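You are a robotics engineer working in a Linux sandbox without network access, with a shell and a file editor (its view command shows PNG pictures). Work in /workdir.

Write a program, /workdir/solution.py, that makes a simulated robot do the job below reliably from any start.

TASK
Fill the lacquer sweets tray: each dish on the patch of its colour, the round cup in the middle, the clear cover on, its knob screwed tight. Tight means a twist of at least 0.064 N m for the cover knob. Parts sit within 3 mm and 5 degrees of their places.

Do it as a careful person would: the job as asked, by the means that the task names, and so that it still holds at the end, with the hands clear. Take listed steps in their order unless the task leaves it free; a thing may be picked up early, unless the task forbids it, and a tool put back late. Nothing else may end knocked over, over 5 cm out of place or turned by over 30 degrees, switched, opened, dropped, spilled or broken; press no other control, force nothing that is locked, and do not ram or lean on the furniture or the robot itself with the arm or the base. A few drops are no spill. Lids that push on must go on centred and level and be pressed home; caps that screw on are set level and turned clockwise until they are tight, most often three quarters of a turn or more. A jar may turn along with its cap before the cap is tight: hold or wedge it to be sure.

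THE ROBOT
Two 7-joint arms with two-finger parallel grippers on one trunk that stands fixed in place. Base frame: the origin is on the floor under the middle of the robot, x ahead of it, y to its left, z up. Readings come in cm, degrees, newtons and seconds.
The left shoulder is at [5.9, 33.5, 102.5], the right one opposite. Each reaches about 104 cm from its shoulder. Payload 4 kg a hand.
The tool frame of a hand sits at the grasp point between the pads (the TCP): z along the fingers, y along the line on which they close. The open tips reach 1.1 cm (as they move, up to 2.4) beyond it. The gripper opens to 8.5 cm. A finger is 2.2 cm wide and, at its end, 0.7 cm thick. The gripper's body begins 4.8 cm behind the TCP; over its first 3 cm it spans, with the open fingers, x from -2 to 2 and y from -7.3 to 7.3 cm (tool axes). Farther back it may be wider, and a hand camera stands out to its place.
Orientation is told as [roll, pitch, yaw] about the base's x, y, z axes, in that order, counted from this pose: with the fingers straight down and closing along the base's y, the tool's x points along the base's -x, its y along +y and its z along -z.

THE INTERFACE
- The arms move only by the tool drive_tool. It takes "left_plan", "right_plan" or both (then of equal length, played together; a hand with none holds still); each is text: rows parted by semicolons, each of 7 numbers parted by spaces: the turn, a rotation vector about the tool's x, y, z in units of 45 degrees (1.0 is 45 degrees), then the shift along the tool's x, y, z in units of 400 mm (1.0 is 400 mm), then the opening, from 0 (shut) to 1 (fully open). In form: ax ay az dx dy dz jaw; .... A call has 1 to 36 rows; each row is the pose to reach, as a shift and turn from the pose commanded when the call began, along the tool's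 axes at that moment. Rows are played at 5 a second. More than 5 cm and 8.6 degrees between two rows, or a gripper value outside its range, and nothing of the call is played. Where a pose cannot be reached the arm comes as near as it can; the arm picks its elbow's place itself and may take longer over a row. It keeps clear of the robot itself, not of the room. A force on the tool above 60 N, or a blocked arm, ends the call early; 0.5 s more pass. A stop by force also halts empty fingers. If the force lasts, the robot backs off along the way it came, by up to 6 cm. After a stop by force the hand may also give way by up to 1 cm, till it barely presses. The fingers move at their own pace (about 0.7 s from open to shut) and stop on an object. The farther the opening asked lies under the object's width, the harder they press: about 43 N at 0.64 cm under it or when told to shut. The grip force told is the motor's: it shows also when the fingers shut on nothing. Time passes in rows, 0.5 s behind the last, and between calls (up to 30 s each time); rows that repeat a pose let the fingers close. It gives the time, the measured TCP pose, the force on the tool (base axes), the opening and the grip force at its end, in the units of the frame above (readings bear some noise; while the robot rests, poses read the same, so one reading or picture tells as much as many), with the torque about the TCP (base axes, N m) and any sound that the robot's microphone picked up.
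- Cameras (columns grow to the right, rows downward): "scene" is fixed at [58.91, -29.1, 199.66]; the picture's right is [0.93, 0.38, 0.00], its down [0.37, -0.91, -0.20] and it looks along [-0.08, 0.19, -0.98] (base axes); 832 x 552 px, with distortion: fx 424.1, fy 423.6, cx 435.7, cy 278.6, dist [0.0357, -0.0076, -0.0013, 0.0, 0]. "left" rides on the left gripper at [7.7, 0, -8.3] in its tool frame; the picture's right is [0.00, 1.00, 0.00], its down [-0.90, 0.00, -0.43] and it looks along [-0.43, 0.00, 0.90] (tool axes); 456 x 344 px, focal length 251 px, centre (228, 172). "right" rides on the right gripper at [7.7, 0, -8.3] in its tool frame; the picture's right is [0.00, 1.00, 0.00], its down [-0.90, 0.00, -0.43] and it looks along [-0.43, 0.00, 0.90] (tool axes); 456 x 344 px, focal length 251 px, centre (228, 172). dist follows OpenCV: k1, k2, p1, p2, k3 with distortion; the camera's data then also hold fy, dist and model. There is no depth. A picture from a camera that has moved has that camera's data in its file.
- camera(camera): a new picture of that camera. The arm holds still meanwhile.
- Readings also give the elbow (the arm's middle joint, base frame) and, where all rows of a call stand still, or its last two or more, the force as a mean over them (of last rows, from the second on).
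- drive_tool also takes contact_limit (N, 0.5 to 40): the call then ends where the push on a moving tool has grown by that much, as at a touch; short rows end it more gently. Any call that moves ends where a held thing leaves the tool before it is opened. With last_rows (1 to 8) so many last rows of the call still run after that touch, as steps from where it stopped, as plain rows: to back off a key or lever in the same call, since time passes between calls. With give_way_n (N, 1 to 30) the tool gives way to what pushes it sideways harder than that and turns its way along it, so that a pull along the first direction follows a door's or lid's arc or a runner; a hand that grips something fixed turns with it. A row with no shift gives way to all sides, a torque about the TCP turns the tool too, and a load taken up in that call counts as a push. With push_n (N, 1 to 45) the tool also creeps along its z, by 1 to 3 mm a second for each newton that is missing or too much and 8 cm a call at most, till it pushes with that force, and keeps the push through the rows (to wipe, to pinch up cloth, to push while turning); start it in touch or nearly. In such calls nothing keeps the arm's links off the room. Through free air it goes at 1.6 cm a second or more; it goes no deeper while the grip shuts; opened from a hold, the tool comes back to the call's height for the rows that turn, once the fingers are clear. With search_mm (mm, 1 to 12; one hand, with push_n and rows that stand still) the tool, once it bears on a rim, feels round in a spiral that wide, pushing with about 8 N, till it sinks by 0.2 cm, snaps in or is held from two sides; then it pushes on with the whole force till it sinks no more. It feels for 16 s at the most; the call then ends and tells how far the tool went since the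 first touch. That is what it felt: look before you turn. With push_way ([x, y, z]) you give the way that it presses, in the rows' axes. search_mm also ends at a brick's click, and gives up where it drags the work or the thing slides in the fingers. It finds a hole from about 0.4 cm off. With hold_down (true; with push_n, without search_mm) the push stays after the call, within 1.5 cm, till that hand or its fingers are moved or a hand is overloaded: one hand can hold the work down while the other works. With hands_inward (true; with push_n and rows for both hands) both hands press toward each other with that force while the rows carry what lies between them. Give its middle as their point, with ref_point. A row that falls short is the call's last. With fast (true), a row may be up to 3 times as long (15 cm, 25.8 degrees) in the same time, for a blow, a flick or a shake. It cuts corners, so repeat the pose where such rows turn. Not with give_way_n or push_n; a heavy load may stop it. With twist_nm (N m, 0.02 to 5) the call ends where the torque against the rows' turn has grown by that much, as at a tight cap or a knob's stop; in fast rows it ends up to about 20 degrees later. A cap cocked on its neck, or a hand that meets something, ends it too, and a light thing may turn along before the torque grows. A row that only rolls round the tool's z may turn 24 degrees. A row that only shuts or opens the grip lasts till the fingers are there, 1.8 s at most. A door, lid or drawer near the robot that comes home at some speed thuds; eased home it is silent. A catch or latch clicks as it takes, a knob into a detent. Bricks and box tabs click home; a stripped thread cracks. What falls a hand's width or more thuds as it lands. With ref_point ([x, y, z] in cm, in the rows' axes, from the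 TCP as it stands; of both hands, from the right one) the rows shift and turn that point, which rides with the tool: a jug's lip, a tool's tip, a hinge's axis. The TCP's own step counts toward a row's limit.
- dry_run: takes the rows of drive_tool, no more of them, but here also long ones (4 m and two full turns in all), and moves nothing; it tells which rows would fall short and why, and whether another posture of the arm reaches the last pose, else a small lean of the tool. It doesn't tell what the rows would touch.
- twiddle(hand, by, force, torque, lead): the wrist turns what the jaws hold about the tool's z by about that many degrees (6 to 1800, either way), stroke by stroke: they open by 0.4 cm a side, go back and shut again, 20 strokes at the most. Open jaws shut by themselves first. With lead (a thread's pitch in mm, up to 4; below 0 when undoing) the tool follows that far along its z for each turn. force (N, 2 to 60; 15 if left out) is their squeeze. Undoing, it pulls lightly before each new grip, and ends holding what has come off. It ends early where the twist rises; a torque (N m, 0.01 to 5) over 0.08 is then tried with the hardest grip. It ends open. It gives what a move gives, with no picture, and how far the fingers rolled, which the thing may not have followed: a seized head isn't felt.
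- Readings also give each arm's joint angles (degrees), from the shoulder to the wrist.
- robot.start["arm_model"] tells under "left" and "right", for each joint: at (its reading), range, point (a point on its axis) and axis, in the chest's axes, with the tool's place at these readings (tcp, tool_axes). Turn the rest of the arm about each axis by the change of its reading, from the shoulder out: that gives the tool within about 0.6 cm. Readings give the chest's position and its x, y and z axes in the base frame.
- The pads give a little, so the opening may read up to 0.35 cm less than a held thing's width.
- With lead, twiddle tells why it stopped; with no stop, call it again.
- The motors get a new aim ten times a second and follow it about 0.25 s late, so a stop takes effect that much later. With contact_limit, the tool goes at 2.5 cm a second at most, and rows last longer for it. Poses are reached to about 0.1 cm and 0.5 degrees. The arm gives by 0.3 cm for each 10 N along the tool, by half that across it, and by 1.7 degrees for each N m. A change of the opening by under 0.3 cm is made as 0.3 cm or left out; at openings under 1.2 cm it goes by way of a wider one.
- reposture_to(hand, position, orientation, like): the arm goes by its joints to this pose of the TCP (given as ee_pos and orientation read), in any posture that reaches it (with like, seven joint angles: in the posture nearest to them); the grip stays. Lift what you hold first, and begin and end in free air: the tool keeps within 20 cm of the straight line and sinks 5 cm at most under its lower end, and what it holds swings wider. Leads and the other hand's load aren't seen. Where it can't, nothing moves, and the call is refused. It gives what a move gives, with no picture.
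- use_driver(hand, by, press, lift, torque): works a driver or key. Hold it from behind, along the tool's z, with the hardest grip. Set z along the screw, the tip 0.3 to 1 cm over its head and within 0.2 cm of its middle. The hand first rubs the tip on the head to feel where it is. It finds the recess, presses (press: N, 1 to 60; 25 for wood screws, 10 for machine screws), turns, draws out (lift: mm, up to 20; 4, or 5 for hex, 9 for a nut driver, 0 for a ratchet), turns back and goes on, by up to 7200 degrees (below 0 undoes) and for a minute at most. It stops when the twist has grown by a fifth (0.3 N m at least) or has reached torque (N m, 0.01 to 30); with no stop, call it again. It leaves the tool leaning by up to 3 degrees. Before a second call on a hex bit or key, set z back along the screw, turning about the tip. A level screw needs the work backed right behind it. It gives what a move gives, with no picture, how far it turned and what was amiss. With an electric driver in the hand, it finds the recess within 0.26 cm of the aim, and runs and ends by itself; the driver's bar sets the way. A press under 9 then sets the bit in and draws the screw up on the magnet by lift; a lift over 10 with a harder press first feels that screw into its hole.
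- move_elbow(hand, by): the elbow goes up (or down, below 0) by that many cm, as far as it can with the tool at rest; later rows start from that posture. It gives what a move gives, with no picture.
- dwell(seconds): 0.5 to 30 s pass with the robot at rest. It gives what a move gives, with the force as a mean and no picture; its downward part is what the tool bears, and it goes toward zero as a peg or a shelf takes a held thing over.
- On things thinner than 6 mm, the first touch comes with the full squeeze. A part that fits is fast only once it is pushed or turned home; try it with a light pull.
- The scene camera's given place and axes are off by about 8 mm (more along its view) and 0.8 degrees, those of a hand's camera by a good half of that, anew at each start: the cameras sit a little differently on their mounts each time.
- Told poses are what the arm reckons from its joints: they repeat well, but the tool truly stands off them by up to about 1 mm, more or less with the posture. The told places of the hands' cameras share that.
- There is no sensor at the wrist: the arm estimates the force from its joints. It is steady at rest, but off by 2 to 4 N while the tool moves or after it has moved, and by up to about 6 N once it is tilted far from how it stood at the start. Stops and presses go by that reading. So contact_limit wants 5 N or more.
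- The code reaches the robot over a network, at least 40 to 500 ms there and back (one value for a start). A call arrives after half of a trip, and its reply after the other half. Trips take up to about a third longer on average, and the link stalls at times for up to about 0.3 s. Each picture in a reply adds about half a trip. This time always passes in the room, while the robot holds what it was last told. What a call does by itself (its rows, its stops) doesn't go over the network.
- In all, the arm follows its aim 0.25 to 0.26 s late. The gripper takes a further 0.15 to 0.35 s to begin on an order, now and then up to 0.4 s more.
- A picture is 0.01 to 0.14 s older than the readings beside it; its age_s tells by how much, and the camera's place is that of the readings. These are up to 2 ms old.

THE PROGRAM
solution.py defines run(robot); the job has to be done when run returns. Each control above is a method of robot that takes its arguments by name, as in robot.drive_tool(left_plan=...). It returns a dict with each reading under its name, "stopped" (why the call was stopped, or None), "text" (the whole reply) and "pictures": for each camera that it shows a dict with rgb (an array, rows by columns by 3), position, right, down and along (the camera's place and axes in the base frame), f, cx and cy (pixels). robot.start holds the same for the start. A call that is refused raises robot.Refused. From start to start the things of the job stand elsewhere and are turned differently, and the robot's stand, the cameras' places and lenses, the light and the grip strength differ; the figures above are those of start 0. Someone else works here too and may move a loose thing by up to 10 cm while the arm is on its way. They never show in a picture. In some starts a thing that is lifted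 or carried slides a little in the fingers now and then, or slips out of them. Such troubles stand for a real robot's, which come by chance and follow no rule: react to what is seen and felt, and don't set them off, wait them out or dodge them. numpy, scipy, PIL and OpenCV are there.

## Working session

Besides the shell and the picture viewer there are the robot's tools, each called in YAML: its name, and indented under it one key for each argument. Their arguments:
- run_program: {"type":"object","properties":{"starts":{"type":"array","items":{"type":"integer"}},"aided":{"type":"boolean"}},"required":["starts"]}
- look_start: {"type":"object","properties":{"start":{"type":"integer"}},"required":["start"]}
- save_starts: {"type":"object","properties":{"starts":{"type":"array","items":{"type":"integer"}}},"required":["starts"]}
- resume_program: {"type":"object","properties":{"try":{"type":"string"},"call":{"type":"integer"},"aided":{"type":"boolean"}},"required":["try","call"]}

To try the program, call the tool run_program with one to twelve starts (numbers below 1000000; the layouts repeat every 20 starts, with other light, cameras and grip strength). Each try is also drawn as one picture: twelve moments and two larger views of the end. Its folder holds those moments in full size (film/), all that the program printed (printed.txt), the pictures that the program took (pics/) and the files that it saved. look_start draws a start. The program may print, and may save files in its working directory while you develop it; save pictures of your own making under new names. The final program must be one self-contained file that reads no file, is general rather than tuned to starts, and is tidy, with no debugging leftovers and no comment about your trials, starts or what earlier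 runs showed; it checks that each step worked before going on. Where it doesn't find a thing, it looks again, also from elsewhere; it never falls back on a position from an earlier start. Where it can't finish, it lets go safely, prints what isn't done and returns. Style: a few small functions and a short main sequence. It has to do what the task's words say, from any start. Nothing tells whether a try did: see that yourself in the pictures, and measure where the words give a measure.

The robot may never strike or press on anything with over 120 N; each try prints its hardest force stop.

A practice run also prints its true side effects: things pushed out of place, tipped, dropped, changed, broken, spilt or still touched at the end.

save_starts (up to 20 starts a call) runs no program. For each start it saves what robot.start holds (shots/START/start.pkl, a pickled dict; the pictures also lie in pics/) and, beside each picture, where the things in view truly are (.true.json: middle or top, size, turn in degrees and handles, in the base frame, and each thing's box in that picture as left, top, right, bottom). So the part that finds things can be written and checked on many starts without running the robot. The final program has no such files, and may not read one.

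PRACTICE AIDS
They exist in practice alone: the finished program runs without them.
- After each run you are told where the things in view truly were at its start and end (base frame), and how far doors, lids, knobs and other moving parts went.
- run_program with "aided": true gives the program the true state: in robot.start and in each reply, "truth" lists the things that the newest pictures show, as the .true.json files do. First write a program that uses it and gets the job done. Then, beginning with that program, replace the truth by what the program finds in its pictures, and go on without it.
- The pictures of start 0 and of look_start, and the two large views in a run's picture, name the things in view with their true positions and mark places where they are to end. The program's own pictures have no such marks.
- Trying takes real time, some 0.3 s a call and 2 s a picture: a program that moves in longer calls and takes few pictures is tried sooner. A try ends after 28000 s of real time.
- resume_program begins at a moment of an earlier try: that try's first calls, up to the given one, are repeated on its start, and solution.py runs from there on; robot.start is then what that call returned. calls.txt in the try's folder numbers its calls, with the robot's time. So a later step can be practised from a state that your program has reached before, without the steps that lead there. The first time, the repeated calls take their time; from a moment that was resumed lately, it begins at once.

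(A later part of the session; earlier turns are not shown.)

run_program:
  starts: [5]
  aided: true

```text
start 5: the program ran to its end; ended at 60 s after 41 calls; force stops 0; side effects: none; picture: runs/003_start5/film.png
truly, at the start (base frame, cm): lacquer sweets tray middle [57.9, 1.5, 83.0], turned -88.0 degrees; red sweets dish middle [62.3, 19.5, 83.5], turned 46.0 degrees; yellow sweets dish middle [53.4, 38.5, 83.5], turned 50.0 degrees; green sweets dish middle [69.6, -18.5, 83.5], turned -94.0 degrees; pink sweets dish middle [49.9, 18.3, 83.5], turned -5.0 degrees; blue sweets dish middle [72.0, 29.8, 83.5], turned 90.0 degrees; purple sweets dish middle [58.7, -16.4, 83.5], turned 159.0 degrees; round sweets cup middle [60.4, -25.7, 84.2], turned -73.0 degrees; clear tray cover middle [55.5, -42.8, 85.0], turned -159.0 degrees; cover knob middle [52.9, -25.4, 83.5], turned 178.0 degrees; pestle middle [78.0, 15.0, 90.0], turned -90.0 degrees
truly, at the end (base frame, cm): lacquer sweets tray middle [57.9, 1.5, 83.0], turned -88.0 degrees; red sweets dish middle [62.3, 19.5, 83.5], turned 46.0 degrees; yellow sweets dish middle [53.4, 38.5, 83.5], turned 50.0 degrees; green sweets dish middle [69.6, -18.5, 83.5], turned -94.0 degrees; pink sweets dish middle [49.9, 18.3, 83.5], turned -5.0 degrees; blue sweets dish middle [72.0, 29.8, 83.5], turned 90.0 degrees; purple sweets dish middle [58.7, -16.4, 83.5], turned 159.0 degrees; round sweets cup middle [60.4, -25.7, 84.2], turned -73.0 degrees; clear tray cover middle [55.5, -42.8, 85.0], turned -159.0 degrees; cover knob middle [52.9, -25.4, 83.5], turned 178.0 degrees; lime middle [78.0, -47.0, 84.0], turned -80.0 degrees; sponge middle [80.0, -38.0, 83.6]; kumquat middle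 [86.0, -47.0, 83.4], turned -93.0 degrees; perilla bunch middle [82.2, -23.5, 83.6], turned -90.0 degrees
-0.1, 0.0, 0.3] [-4.9, 51.3, -49.1, 65.6, 37.2, 78.1, 140.4] F [1.4, -0.5, -1.0] w 8.53 None [] t 19.3
right go [ 60.7 -16.4  88. ] [0, 0, 0] -> [60.76, -16.43, 87.98] [-0.1, -0.1, -0.2] [-5.6, 52.6, -47.9, 71.7, 38.5, 71.6, 137.4] F [0.1, -1.1, -0.4] w 8.53 None [] t 21.0
right go [ 58.7 -18.4  88. ] [0, 0, -90] -> [58.7, -18.42, 88.02] [-0.1, 0.3, -90.0] [-0.3, 44.1, -28.7, 78.2, 21.7, 63.1, 58.7] F [2.1, 0.0, 0.9] w 8.53 None [] t 24.6
right go [ 58.7 -11.4  88. ] [0, 0, -90] -> [58.66, -11.3, 87.88] [-0.1, -0.3, -90.0] [8.4, 46.8, -27.6, 72.5, 21.9, 66.0, 52.5] F [-0.5, -2.0, -0.8] w 8.53 None [] t 26.4
right go [ 52.9 -25.4  89. ] [0, 0, -90] -> [52.92, -25.51, 89.06] [0.0, 0.3, -89.9] [-10.4, 35.2, -30.1, 93.5, 19.9, 56.6, 64.0] F [0.8, -0.2, -0.7] w 8.53 None [] t 28.8
right go [ 52.9 -25.4  88. ] [0, 0, 0] -> [52.89, -25.43, 87.92] [0.0, -0.2, 0.0] [-21.7, 43.5, -52.0, 94.0, 38.1, 61.7, 138.5] F [0.6, -1.2, 1.0] w 8.53 None [] t 32.6
right go [ 46.9 -25.4  88. ] [0, -30, 0] -> [46.91, -25.29, 88.03] [-0.2, -29.9, -0.2] [-18.5, 23.5, -45.0, 134.6, 94.2, 26.3, 72.4] F [1.8, 0.5, 1.8] w 8.53 None [] t 35.1
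right go [ 60.4 -25.7  91. ] [0, 0, 0] -> [60.39, -25.69, 90.97] [0.1, -0.1, 0.4] [-20.6, 52.8, -60.7, 74.8, 45.4, 77.3, 141.4] F [-0.8, -2.3, 0.2] w 8.53 None [] t 38.0
right go [ 60.4 -21.7  90. ] [0, 0, -90] -> [60.45, -21.7, 90.1] [-0.1, -0.1, -90.2] [-8.3, 46.6, -39.7, 73.9, 29.6, 69.8, 57.3] F [0.1, -1.6, 1.0] w 8.53 None [] t 41.6
right go [ 55.5 -42.8 100. ] [0, 0, -90] -> [55.48, -42.82, 99.94] [0.1, 0.1, -90.1] [-36.2, 35.5, -44.8, 75.9, 24.6, 78.3, 81.8] F [0.4, 1.3, -1.0] w 8.53 None [] t 44.4
right go [ 55.5 -42.8 100. ] [0, 0, 0] -> [55.5, -42.85, 99.96] [0.0, -0.1, 0.1] [-44.0, 43.7, -66.3, 75.7, 39.5, 84.7, 161.1] F [2.0, -0.8, -0.7] w 8.53 None [] t 48.0
right go [ 55.5 -42.8  92. ] [0, 0, 0] -> [55.46, -42.72, 92.01] [-0.1, 0.1, 0.0] [-44.0, 48.6, -63.8, 84.0, 44.2, 75.0, 156.5] F [0.7, -1.9, -0.1] w 8.53 None [] t 49.9
right go [ 52.5 -42.8  91. ] [0, -40, 0] -> [52.51, -42.87, 91.02] [0.0, -40.0, 0.2] [-66.5, 34.4, -63.5, 131.5, 119.1, 20.9, 85.0] F [-0.8, -1.5, -0.1] w 8.53 None [] t 53.1
right go [ 41.5 -42.8  92. ] [0, -40, 0] -> [42.43, -42.79, 91.97] [0.1, -40.0, 0.2] [-91.5, 36.5, -86.6, 145.2, 115.4, 26.3, 91.1] F [0.5, -1.5, -0.6] w 8.53 None [] t 55.5
right go [ 50.5 -42.8 105. ] [0, 0, 0] -> [50.55, -42.85, 104.97] [0.2, 0.4, -0.5] [-52.2, 40.7, -78.4, 78.4, 39.4, 91.6, 158.0] F [-0.7, -1.1, -2.0] w 8.53 None [] t 59.3
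```

```bash
cd /workdir; ls runs/003_start5 runs/003_start5/pics | head -30; head -50 runs/003_start5/printed.txt | cut -c1-250; python3 -c "
import pickle,cv2,numpy as np
L=pickle.load(open('runs/003_start5/log.pkl','rb'))
ims=[cv2.resize(r['pictures']['right']['rgb'][:,:,::-1],None,fx=1.5,fy=1.5,interpolation=cv2.INTER_CUBIC) for t,r in L]
for i,im in enumerate(ims): cv2.putText(im,str(i),(10,30),0,1,(0,255,255),2)
def sheet(I,n): cv2.imwrite(n,np.vstack([np.hstack([ims[i] for i in I[k:k+3]]) for k in range(0,len(I),3)]))
sheet([0,1,2,5,6,7],'v/a.png'); sheet([9,10,11,12,13,8],'v/b.png'); sheet([14,15,16,17,18,19],'v/c.png')
"
```

```text
runs/003_start5:
calls.txt
film
film.png
log.pkl
pics
printed.txt
solution.py

runs/003_start5/pics:
000_left.json
000_left.png
000_right.json
000_right.png
000_scene.json
000_scene.png
004_right.json
004_right.png
006_right.json
006_right.png
008_right.json
008_right.png
011_right.json
011_right.png
014_right.json
014_right.png
016_right.json
016_right.png
018_right.json
018_right.png
left go [ 38  38 112] [0, 0, 0] -> [37.96, 38.03, 112.06] [0.0, -0.2, 0.0] [-78.1, 12.0, -82.5, 90.0, 11.9, 88.2, 175.4] F [-0.8, 1.1, -0.2] w 8.53 None [] t 3.1
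t: 3.1
left_ee_pos: [37.96, 38.03, 112.06]
left_orientation: [0.0, -0.2, 0.0]
left_ft_force: [-0.8, 1.1, -0.2]
left_wrist_torque: [-0.16, -0.27, 0.15]
left_width: 8.53
left_grasp_force: 0.1
left_joint angles: [-78.1, 12.0, -82.5, 90.0, 11.9, 88.2, 175.4]
left_elbow: [6.6, 41.2, 143.79]
right_ee_pos: [41.43, -20.03, 110.79]
right_orientation: [0.0, 0.0, -0.1]
right_ft_force: [-0.3, 0.1, 0.3]
right_wrist_torque: [0.0, -0.03, 0.06]
right_width: 8.53
right_grasp_force: 0.0
right_joint angles: [-28.4, 19.3, -67.8, 84.0, 17.8, 88.5, 141.2]
right_elbow: [17.3, -40.19, 142.38]
left joints allow a turn about the tool's z of: [50.0, -360.0]
chest position: [0.01, 0.0, 102.48]
chest axes: [[1.0, 0.0, 0.0], [0.0, 1.0, 0.0], [0.0, 0.0, 1.0]]
right go [ 57.9   1.5 104. ] [0, 0, 0] -> [57.83, 1.54, 103.96] [-0.1, 0.0, -0.1] [21.8, 53.4, -49.2, 33.5, 38.4, 102.1, 132.8] F [1.6, -1.9, -0.6] w 8.53 None [] t 6.2
taken dict_keys(['stopped', 'text', 'taken', 'truth', 'pictures'])
right go [57.9  1.5 92. ] [0, 0, 0] -> [57.93, 1.57, 92.01] [0.0, 0.0, -0.1] [16.1, 57.0, -49.9, 52.8, 40.2, 84.2, 126.1] F [1.5, -1.9, 1.1] w 8.53 None [] t 8.2
right go [57.9  1.5 92. ] [0, 0, -60] -> [57.95, 1.46, 92.08] [0.1, -0.1, -59.8] [19.4, 53.8, -37.7, 53.3, 30.0, 80.9, 71.0] F [-0.4, -1.5, -0.6] w 8.53 None [] t 11.1
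right go [ 57.9  -1.5 100. ] [0, 0, -90] -> [57.89, -1.54, 99.96] [0.0, 0.2, -89.9] [19.2, 47.5, -32.6, 48.3, 23.3, 89.0, 47.2] F [0.4, -1.3, -0.1] w 8.53 None [] t 13.1
right go [ 60.9   1.5 100. ] [0, 0, 0] -> [60.94, 1.47, 99.91] [-0.1, 0.2, -0.2] [22.5, 57.8, -45.2, 29.8, 37.4, 99.7, 136.4] F [-0.2, -0.2, -0.9] w 8.53 None [] t 16.7
right go [ 61.7 -16.4  92. ] [0, 0, 0] -> [61.69, -16.34, 92.08] [-0.1, 0.0, 0.3] [-4.9, 51.3, -49.1, 65.6, 37.2, 78.1, 140.4] F [1.4, -0.5, -1.0] w 8.53 None [] t 19.3
right go [ 60.7 -16.4  88. ] [0, 0, 0] -> [60.76, -16.43, 87.98] [-0.1, -0.1, -0.2] [-5.6, 52.6, -47.9, 71.7, 38.5, 71.6, 137.4] F [0.1, -1.1, -0.4] w 8.53 None [] t 21.0
right go [ 58.7 -18.4  88. ] [0, 0, -90] -> [58.7, -18.42, 88.02] [-0.1, 0.3, -90.0] [-0.3, 44.1, -28.7, 78.2, 21.7, 63.1, 58.7] F [2.1, 0.0, 0.9] w 8.53 None [] t 24.6
right go [ 58.7 -11.4  88. ] [0, 0, -90] -> [58.66, -11.3, 87.88] [-0.1, -0.3, -90.0] [8.4, 46.8, -27.6, 72.5, 21.9, 66.0, 52.5] F [-0.5, -2.0, -0.8] w 8.53 None [] t 26.4
right go [ 52.9 -25.4  89. ] [0, 0, -90] -> [52.92, -25.51, 89.06] [0.0, 0.3, -89.9] [-10.4, 35.2, -30.1, 93.5, 19.9, 56.6, 64.0] F [0.8, -0.2, -0.7] w 8.53 None [] t 28.8
right go [ 52.9 -25.4  88. ] [0, 0, 0] -> [52.89, -25.43, 87.92] [0.0, -0.2, 0.0] [-21.7, 43.5, -52.0, 94.0, 38.1, 61.7, 138.5] F [0.6, -1.2, 1.0] w 8.53 None [] t 32.6
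right go [ 46.9 -25.4  88. ] [0, -30, 0] -> [46.91, -25.29, 88.03] [-0.2, -29.9, -0.2] [-18.5, 23.5, -45.0, 134.6, 94.2, 26.3, 72.4] F [1.8, 0.5, 1.8] w 8.53 None [] t 35.1
right go [ 60.4 -25.7  91. ] [0, 0, 0] -> [60.39, -25.69, 90.97] [0.1, -0.1, 0.4] [-20.6, 52.8, -60.7, 74.8, 45.4, 77.3, 141.4] F [-0.8, -2.3, 0.2] w 8.53 None [] t 38.0
right go [ 60.4 -21.7  90. ] [0, 0, -90] -> [60.45, -21.7, 90.1] [-0.1, -0.1, -90.2] [-8.3, 46.6, -39.7, 73.9, 29.6, 69.8, 57.3] F [0.1, -1.6, 1.0] w 8.53 None [] t 41.6
right go [ 55.5 -42.8 100. ] [0, 0, -90] -> [55.48, -42.82, 99.94] [0.1, 0.1, -90.1] [-36.2, 35.5, -44.8, 75.9, 24.6, 78.3, 81.8] F [0.4, 1.3, -1.0] w 8.53 None [] t 44.4
right go [ 55.5 -42.8 100. ] [0, 0, 0] -> [55.5, -42.85, 99.96] [0.0, -0.1, 0.1] [-44.0, 43.7, -66.3, 75.7, 39.5, 84.7, 161.1] F [2.0, -0.8, -0.7] w 8.53 None [] t 48.0
right go [ 55.5 -42.8  92. ] [0, 0, 0] -> [55.46, -42.72, 92.01] [-0.1, 0.1, 0.0] [-44.0, 48.6, -63.8, 84.0, 44.2, 75.0, 156.5] F [0.7, -1.9, -0.1] w 8.53 None [] t 49.9
right go [ 52.5 -42.8  91. ] [0, -40, 0] -> [52.51, -42.87, 91.02] [0.0, -40.0, 0.2] [-66.5, 34.4, -63.5, 131.5, 119.1, 20.9, 85.0] F [-0.8, -1.5, -0.1] w 8.53 None [] t 53.1
right go [ 41.5 -42.8  92. ] [0, -40, 0] -> [42.43, -42.79, 91.97] [0.1, -40.0, 0.2] [-91.5, 36.5, -86.6, 145.2, 115.4, 26.3, 91.1] F [0.5, -1.5, -0.6] w 8.53 None [] t 55.5
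right go [ 50.5 -42.8 105. ] [0, 0, 0] -> [50.55, -42.85, 104.97] [0.2, 0.4, -0.5] [-52.2, 40.7, -78.4, 78.4, 39.4, 91.6, 158.0] F [-0.7, -1.1, -2.0] w 8.53 None [] t 59.3
```

View /workdir/v/a.png

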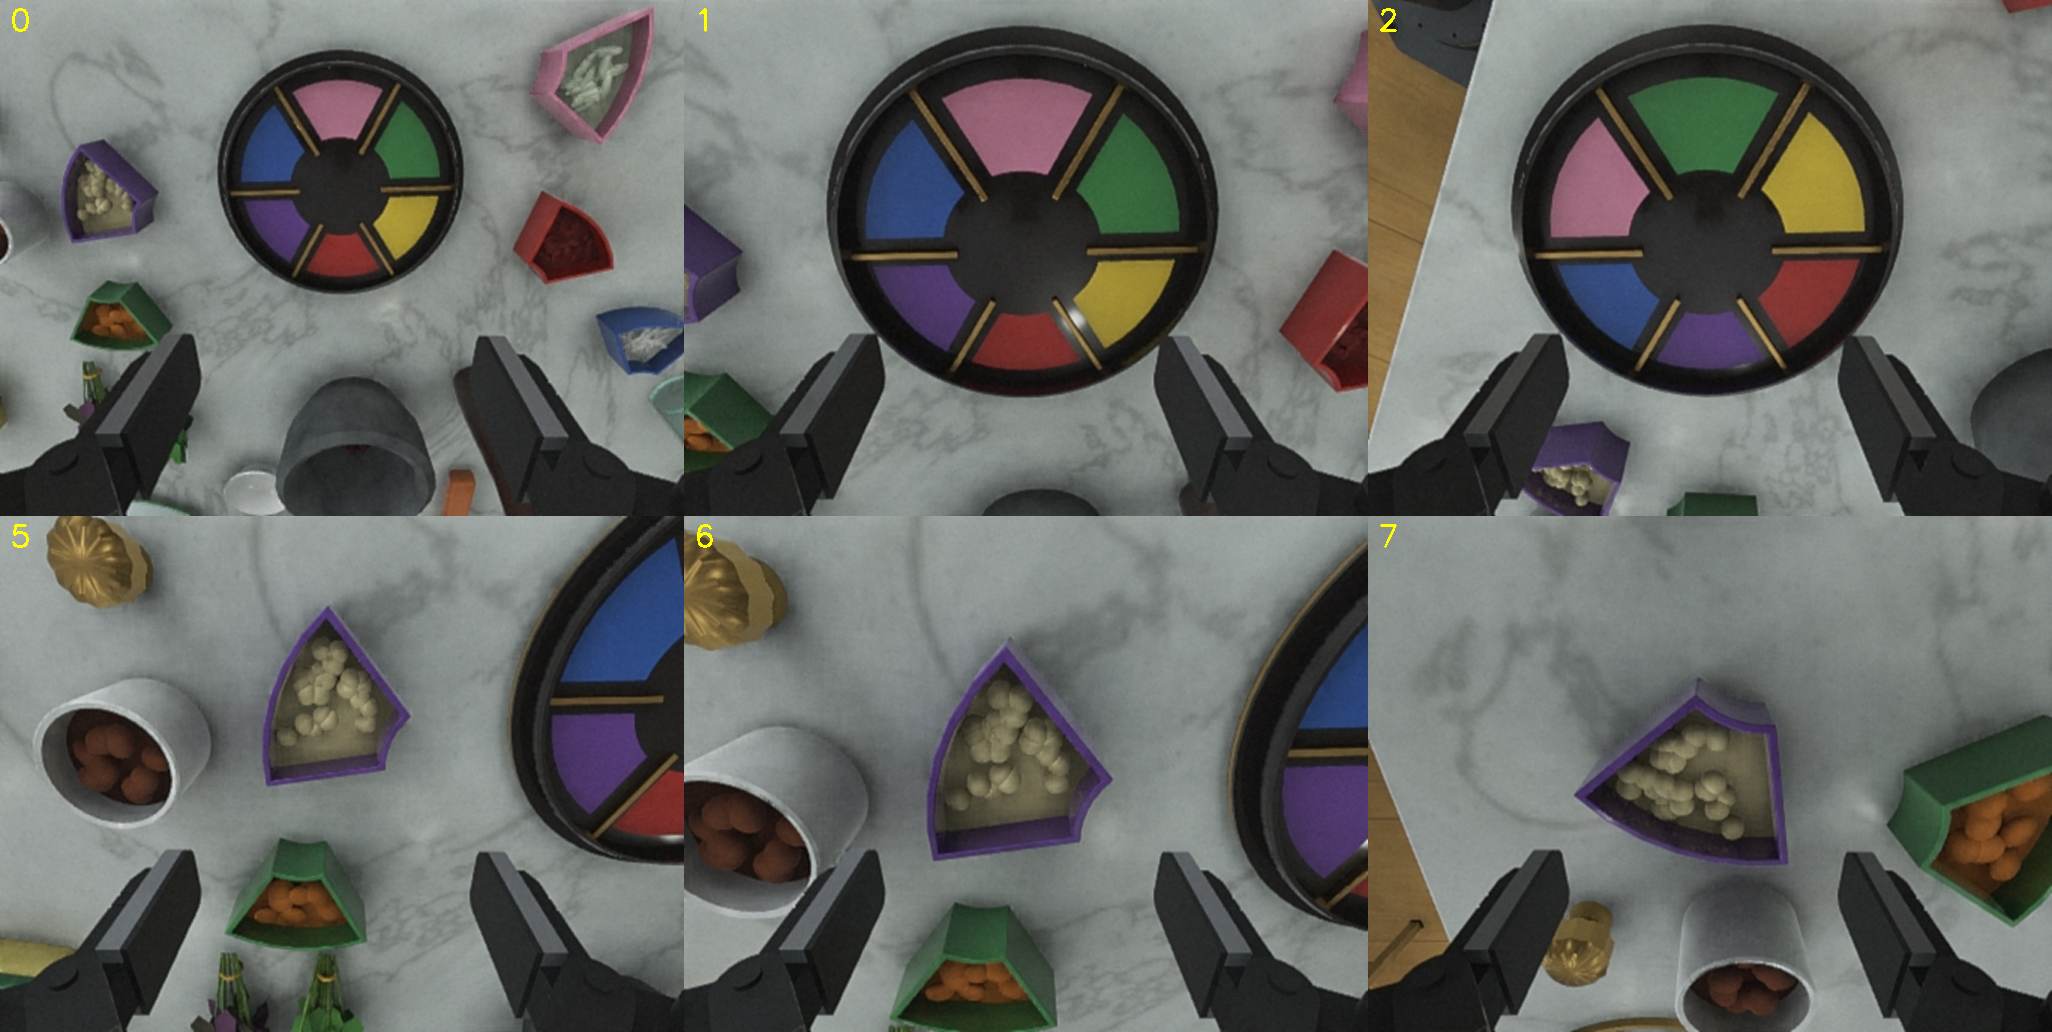

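View /workdir/v/b.png

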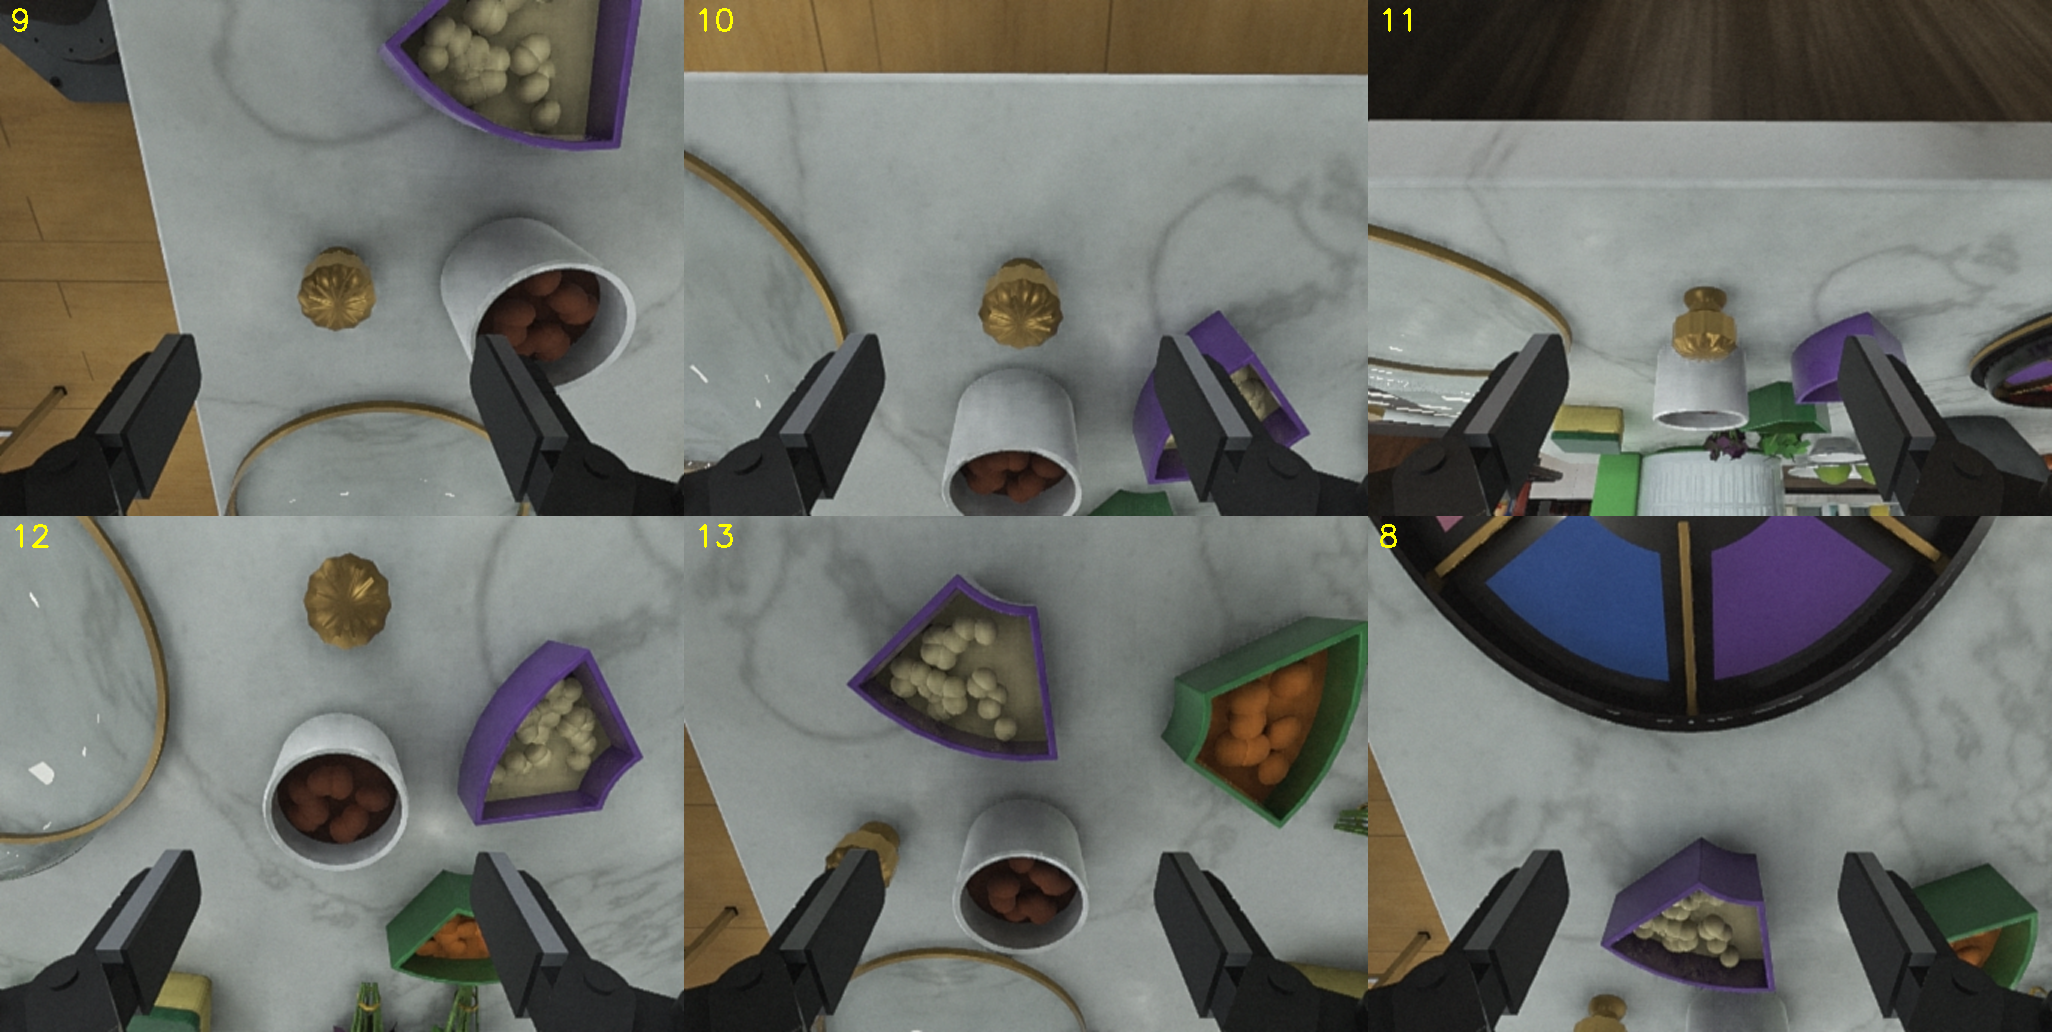

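View /workdir/v/c.png

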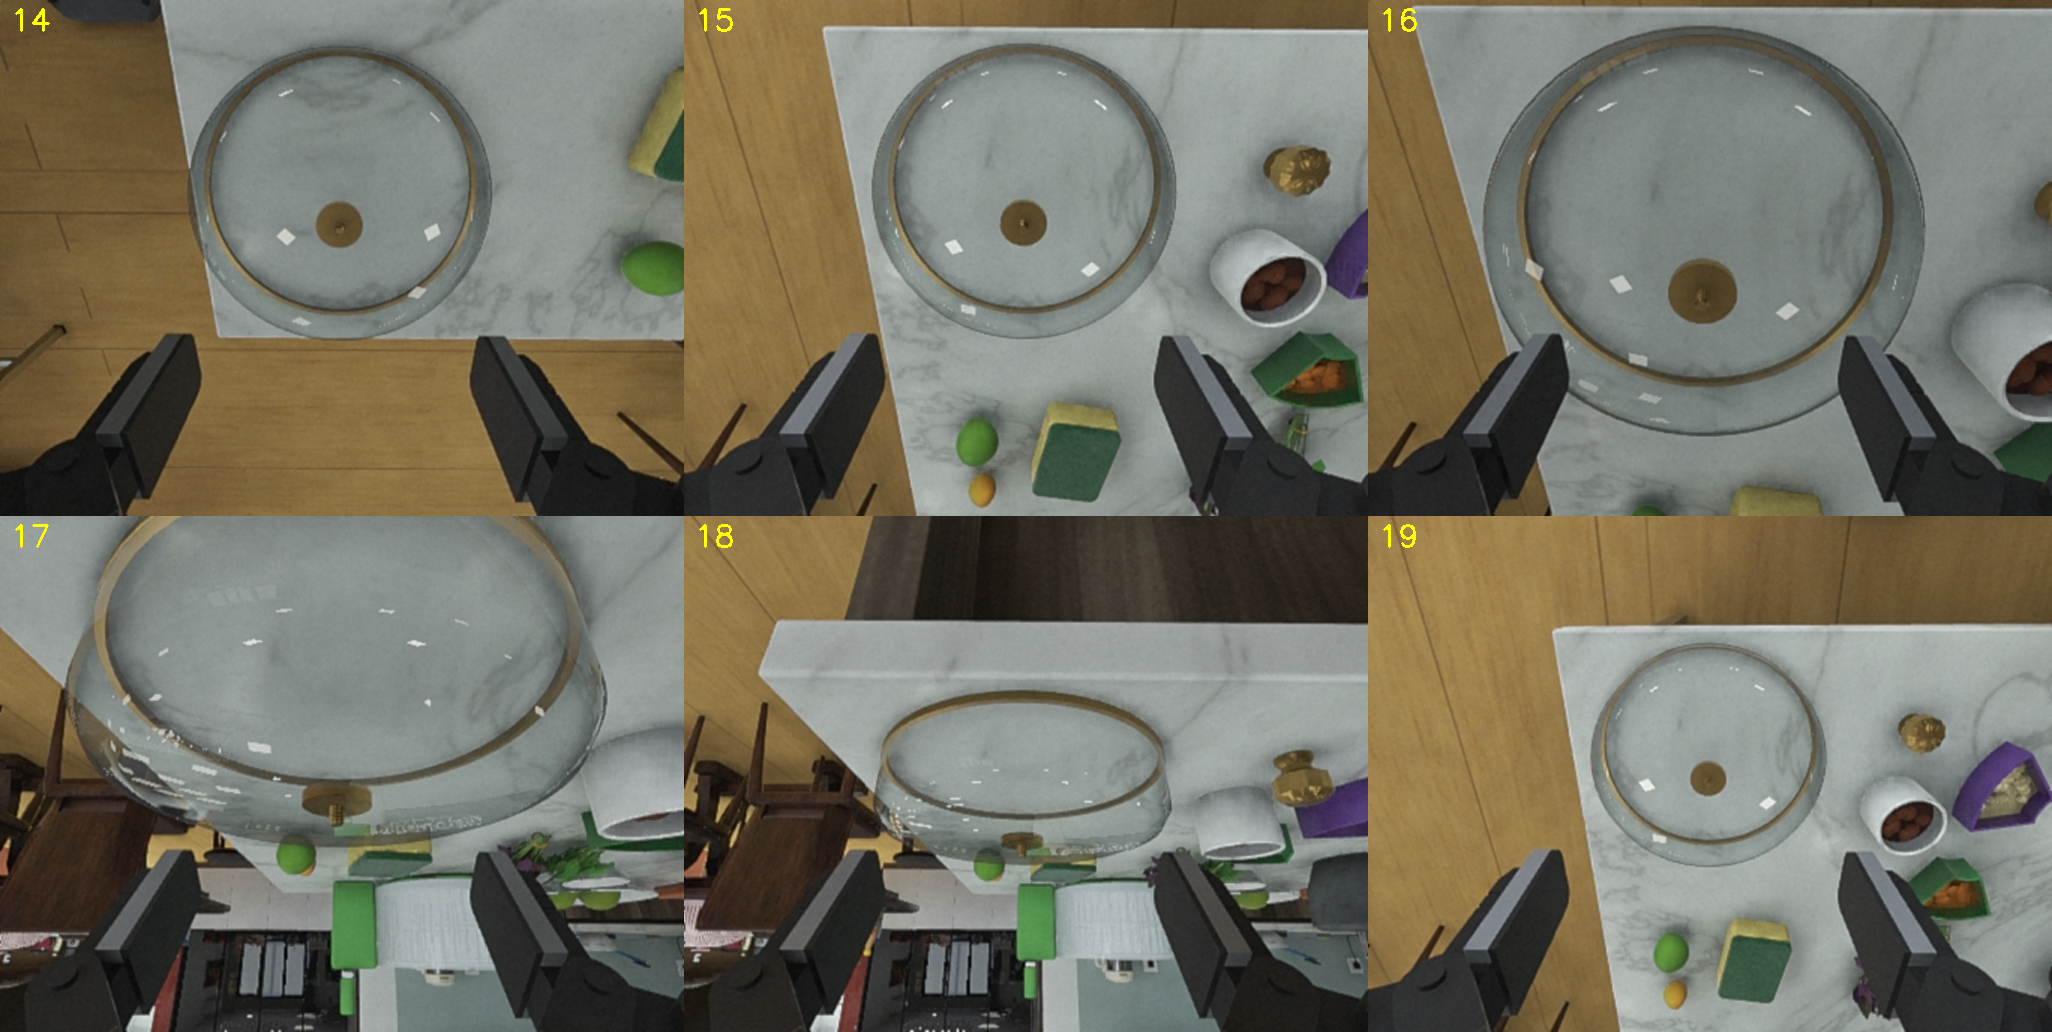

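```bash
cd /workdir; cat > meas.py <<'EOF'
import pickle, numpy as np, cv2
from scipy.spatial.transform import Rotation as Rot
from scipy.optimize import least_squares
L=pickle.load(open('runs/003_start5/log.pkl','rb'))
P=[r['pictures']['right'] for t,r in L]
def cam(p,m):
    R=np.array([p['right'],p['down'],p['along']]).T
    R=Rot.from_matrix(R).as_matrix()
    return np.array(p['position'])+R@m[:3], R@Rot.from_rotvec(m[3:6],degrees=True).as_matrix()
def proj(p,m,X):
    c,R=cam(p,m); q=(X-c)@R
    return q[...,:2]/q[...,2:]*p['f']+[p['cx']-.5,p['cy']-.5]
def rect(p,m,z,c,half,res):
    g=np.arange(-half,half,res); X=np.stack(np.broadcast_arrays(c[0]+g[:,None],c[1]+g[None,:],z),-1)
    uv=proj(p,m,X).astype(np.float32)
    return cv2.remap(p['rgb'],uv[...,0],uv[...,1],cv2.INTER_CUBIC)
def place(X,x,y,z,yaw):
    return X@Rot.from_euler('z',yaw,degrees=True).as_matrix().T+[x,y,z]
def pol(r,a,z): 
    a=np.radians(a); return np.stack(np.broadcast_arrays(r*np.cos(a),r*np.sin(a),z),-1)
def sector(ri,ro,ai,ao,z,n=(8,16,12)):
    u=lambda k:np.linspace(.12,.88,k)
    def f(e):
        A,B=pol(ri,ai,z),pol(ro,ao,z); F=np.array([1,-1,1])
        return np.vstack([pol(ri,ai*(1-2*(u(n[0])+e)),z),pol(ro,ao*(2*(u(n[1])+e)-1),z),
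            B+(A-B)*(u(n[2])+e)[:,None],(A+(B-A)*(u(n[2])+e)[:,None])*F])
    return f(0),f(1e-3)
def measure(p,m,X,X2,r,sign=0,thr=4):
    img=p['rgb'].astype(np.float32)
    uv=proj(p,m,X); t=proj(p,m,X2)-uv; t/=np.linalg.norm(t,axis=1)[:,None]; n=np.c_[t[:,1],-t[:,0]]
    s=np.arange(-r-1,r+1.01,.25)
    S=0
    for k in (-1,0,1):
        q=(uv[:,None]+k*t[:,None]+n[:,None]*s[None,:,None]).astype(np.float32)
        S=S+cv2.remap(img,q[...,0],q[...,1],cv2.INTER_CUBIC)/3
    d=(S[:,6:]-S[:,:-6]); ss=s[3:-3]
    g=np.linalg.norm(d,axis=2) if sign==0 else sign*d.sum(2)/1.7
    i=np.argmax(g[:,1:-1],1)+1; k=np.arange(len(i))
    a,b,c=g[k,i-1],g[k,i],g[k,i+1]
    off=ss[i]+.25*np.clip(.5*(a-c)/np.minimum(a-2*b+c,-1e-6),-1,1)
    ok=(b>thr)&(b>=a)&(b>=c)&(uv[:,0]>4)&(uv[:,0]<451)&(uv[:,1]>4)&(uv[:,1]<339)&~((uv[:,1]>218)&(abs(uv[:,0]-228)>85))
    return uv+n*off[:,None],n,ok
def bundle(x0,items,radii,prior=None):
    x=np.array(x0,float)
    for r in radii:
        obs=[measure(P[i],x[:6],*f(x),r) for i,f in items]
        def res(y):
            o=[(((proj(P[i],y[:6],f(y)[0])-q)*n).sum(1))[ok] for (i,f),(q,n,ok) in zip(items,obs)]
            return np.concatenate(o+([(y-x0)*prior] if prior is not None else []))
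        sol=least_squares(res,x,loss='cauchy',f_scale=max(.4,r/4)); x=sol.x
    print('rms',np.median(abs(sol.fun))*1.48,len(sol.fun))
    return x
def draw(i,m,Xs,box=None,k=3):
    im=cv2.resize(P[i]['rgb'][:,:,::-1],None,fx=k,fy=k,interpolation=cv2.INTER_CUBIC)
    uv=(proj(P[i],m,Xs)+.5)*k-.5
    for u in uv: cv2.circle(im,(int(round(u[0])),int(round(u[1]))),1,(0,255,255),-1)
    return im
if __name__=='__main__':
    m=np.zeros(6)
    a=rect(P[1],m,82.4,[57.9,1.5],11,.03); b=rect(P[6],m,85,[58.7,-16.4],5.5,.015)
    cv2.imwrite('v/a.png',np.hstack([a,b])[:,:,::-1])
    def tray(x):
        A,B=sector(*x[10:14],0)
        return [np.vstack([place(Z,x[6],x[7],x[8],x[9]+60*k) for k in range(6)]) for Z in (A,B)]
    x0=np.r_[m,57.9,1.5,82.4,2,3.4,7.9,25,25]
    x=bundle(x0,[(i,tray) for i in range(5)],[12,8,5,3,2,2],prior=np.r_[[1]*6,0,0,300,0,0,0,0,0])
    print(np.round(x,3)); np.save('m5.npy',x)
    cv2.imwrite('v/b.png',draw(1,x[:6],tray(x)[0]))
EOF
python3 meas.py
```

```text
rms 0.41593493881397364 1401
[ 3.2000e-01 -3.9700e-01  6.2700e-01 -1.5000e-02 -4.7900e-01 -1.7100e-01
  5.7966e+01  1.4500e+00  8.2400e+01  1.9780e+00  3.9450e+00  7.7730e+00
  2.9978e+01  3.0003e+01]
```

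View /workdir/v/a.png

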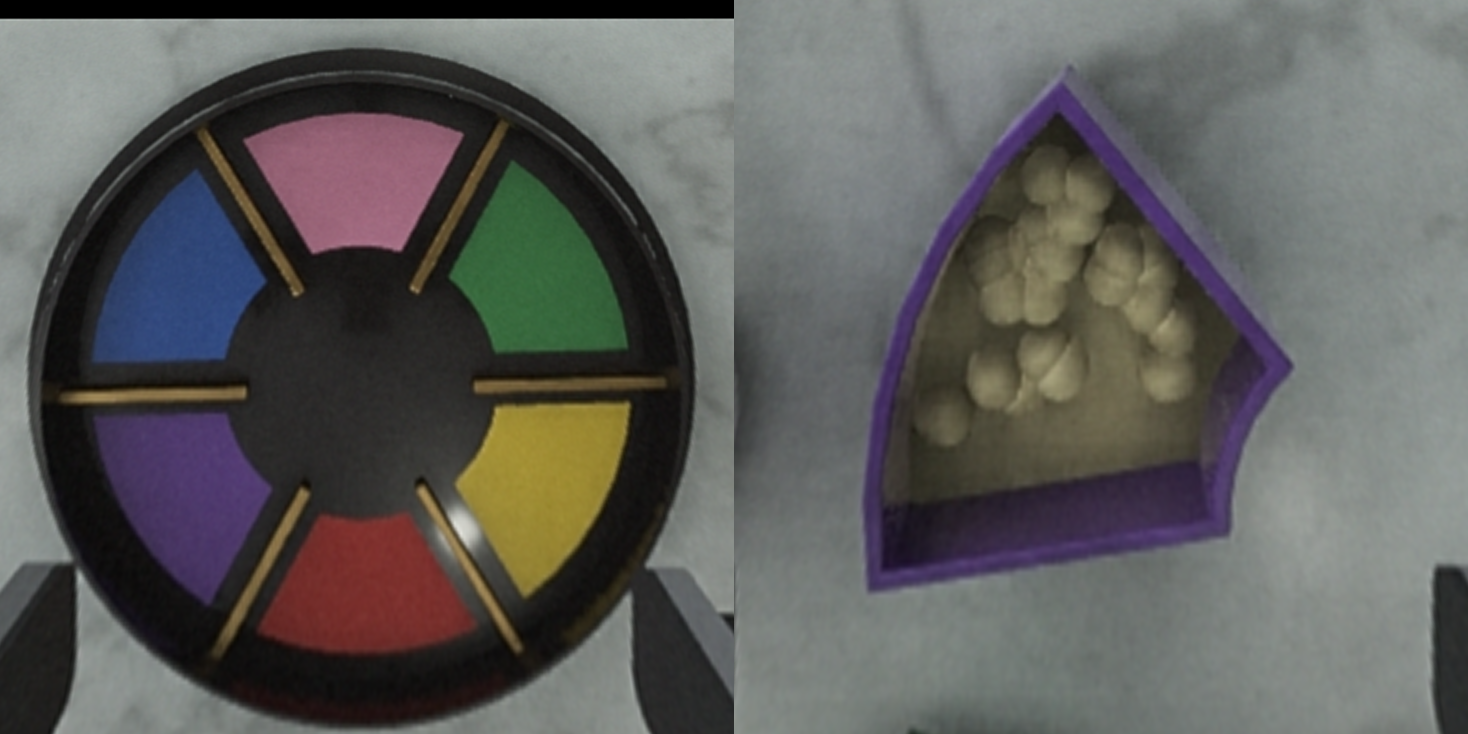

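```bash
cd /workdir; cat > m2.py <<'EOF'
from meas import *
np.set_printoptions(suppress=True,linewidth=150)
m=np.load('m5.npy')[:6]
def tray(x):
    A,B=sector(*x[10:14],0)
    return [np.vstack([place(Z,x[6],x[7],x[8],x[9]+60*k) for k in range(6)]) for Z in (A,B)]
x0=np.r_[m,57.95,1.45,82.4,2,4.0,7.8,20.6,25.3]
x=bundle(x0,[(i,tray) for i in range(5)],[3,2,2,2],prior=np.r_[[1]*6,0,0,300,0,0,0,0,0])
print(np.round(x,3), x[10]*np.sin(np.radians(30-x[12])),x[11]*np.sin(np.radians(30-x[13]))); np.save('m5.npy',x)
m=x[:6]
a=rect(P[6],m,85,[58.7,-16.4],5.5,.015);b=rect(P[7],m,85,[58.7,-16.4],5.5,.015);c=rect(P[13],m,85,[58.7,-16.4],5.5,.015)
cv2.imwrite('v/a.png',np.hstack([a,b,c])[:,:,::-1])
# side view crops
def crop(i,x0,y0,x1,y1,k): return cv2.resize(P[i]['rgb'][y0:y1,x0:x1,::-1],None,fx=k,fy=k,interpolation=cv2.INTER_CUBIC)
A=np.hstack([crop(11,185,175,265,255,8),crop(17,185,150,265,230,8),crop(11,376,195,456,275,8)])
cv2.imwrite('v/b.png',A)
EOF
python3 m2.py
```

```text
rms 0.1513803127527114 1454
[ 0.226 -0.392  0.513 -0.011 -0.23  -0.368 57.962  1.452 82.4    1.843  3.967  7.813 18.813 24.289] 0.7696819881138954 0.7774607528282553
```

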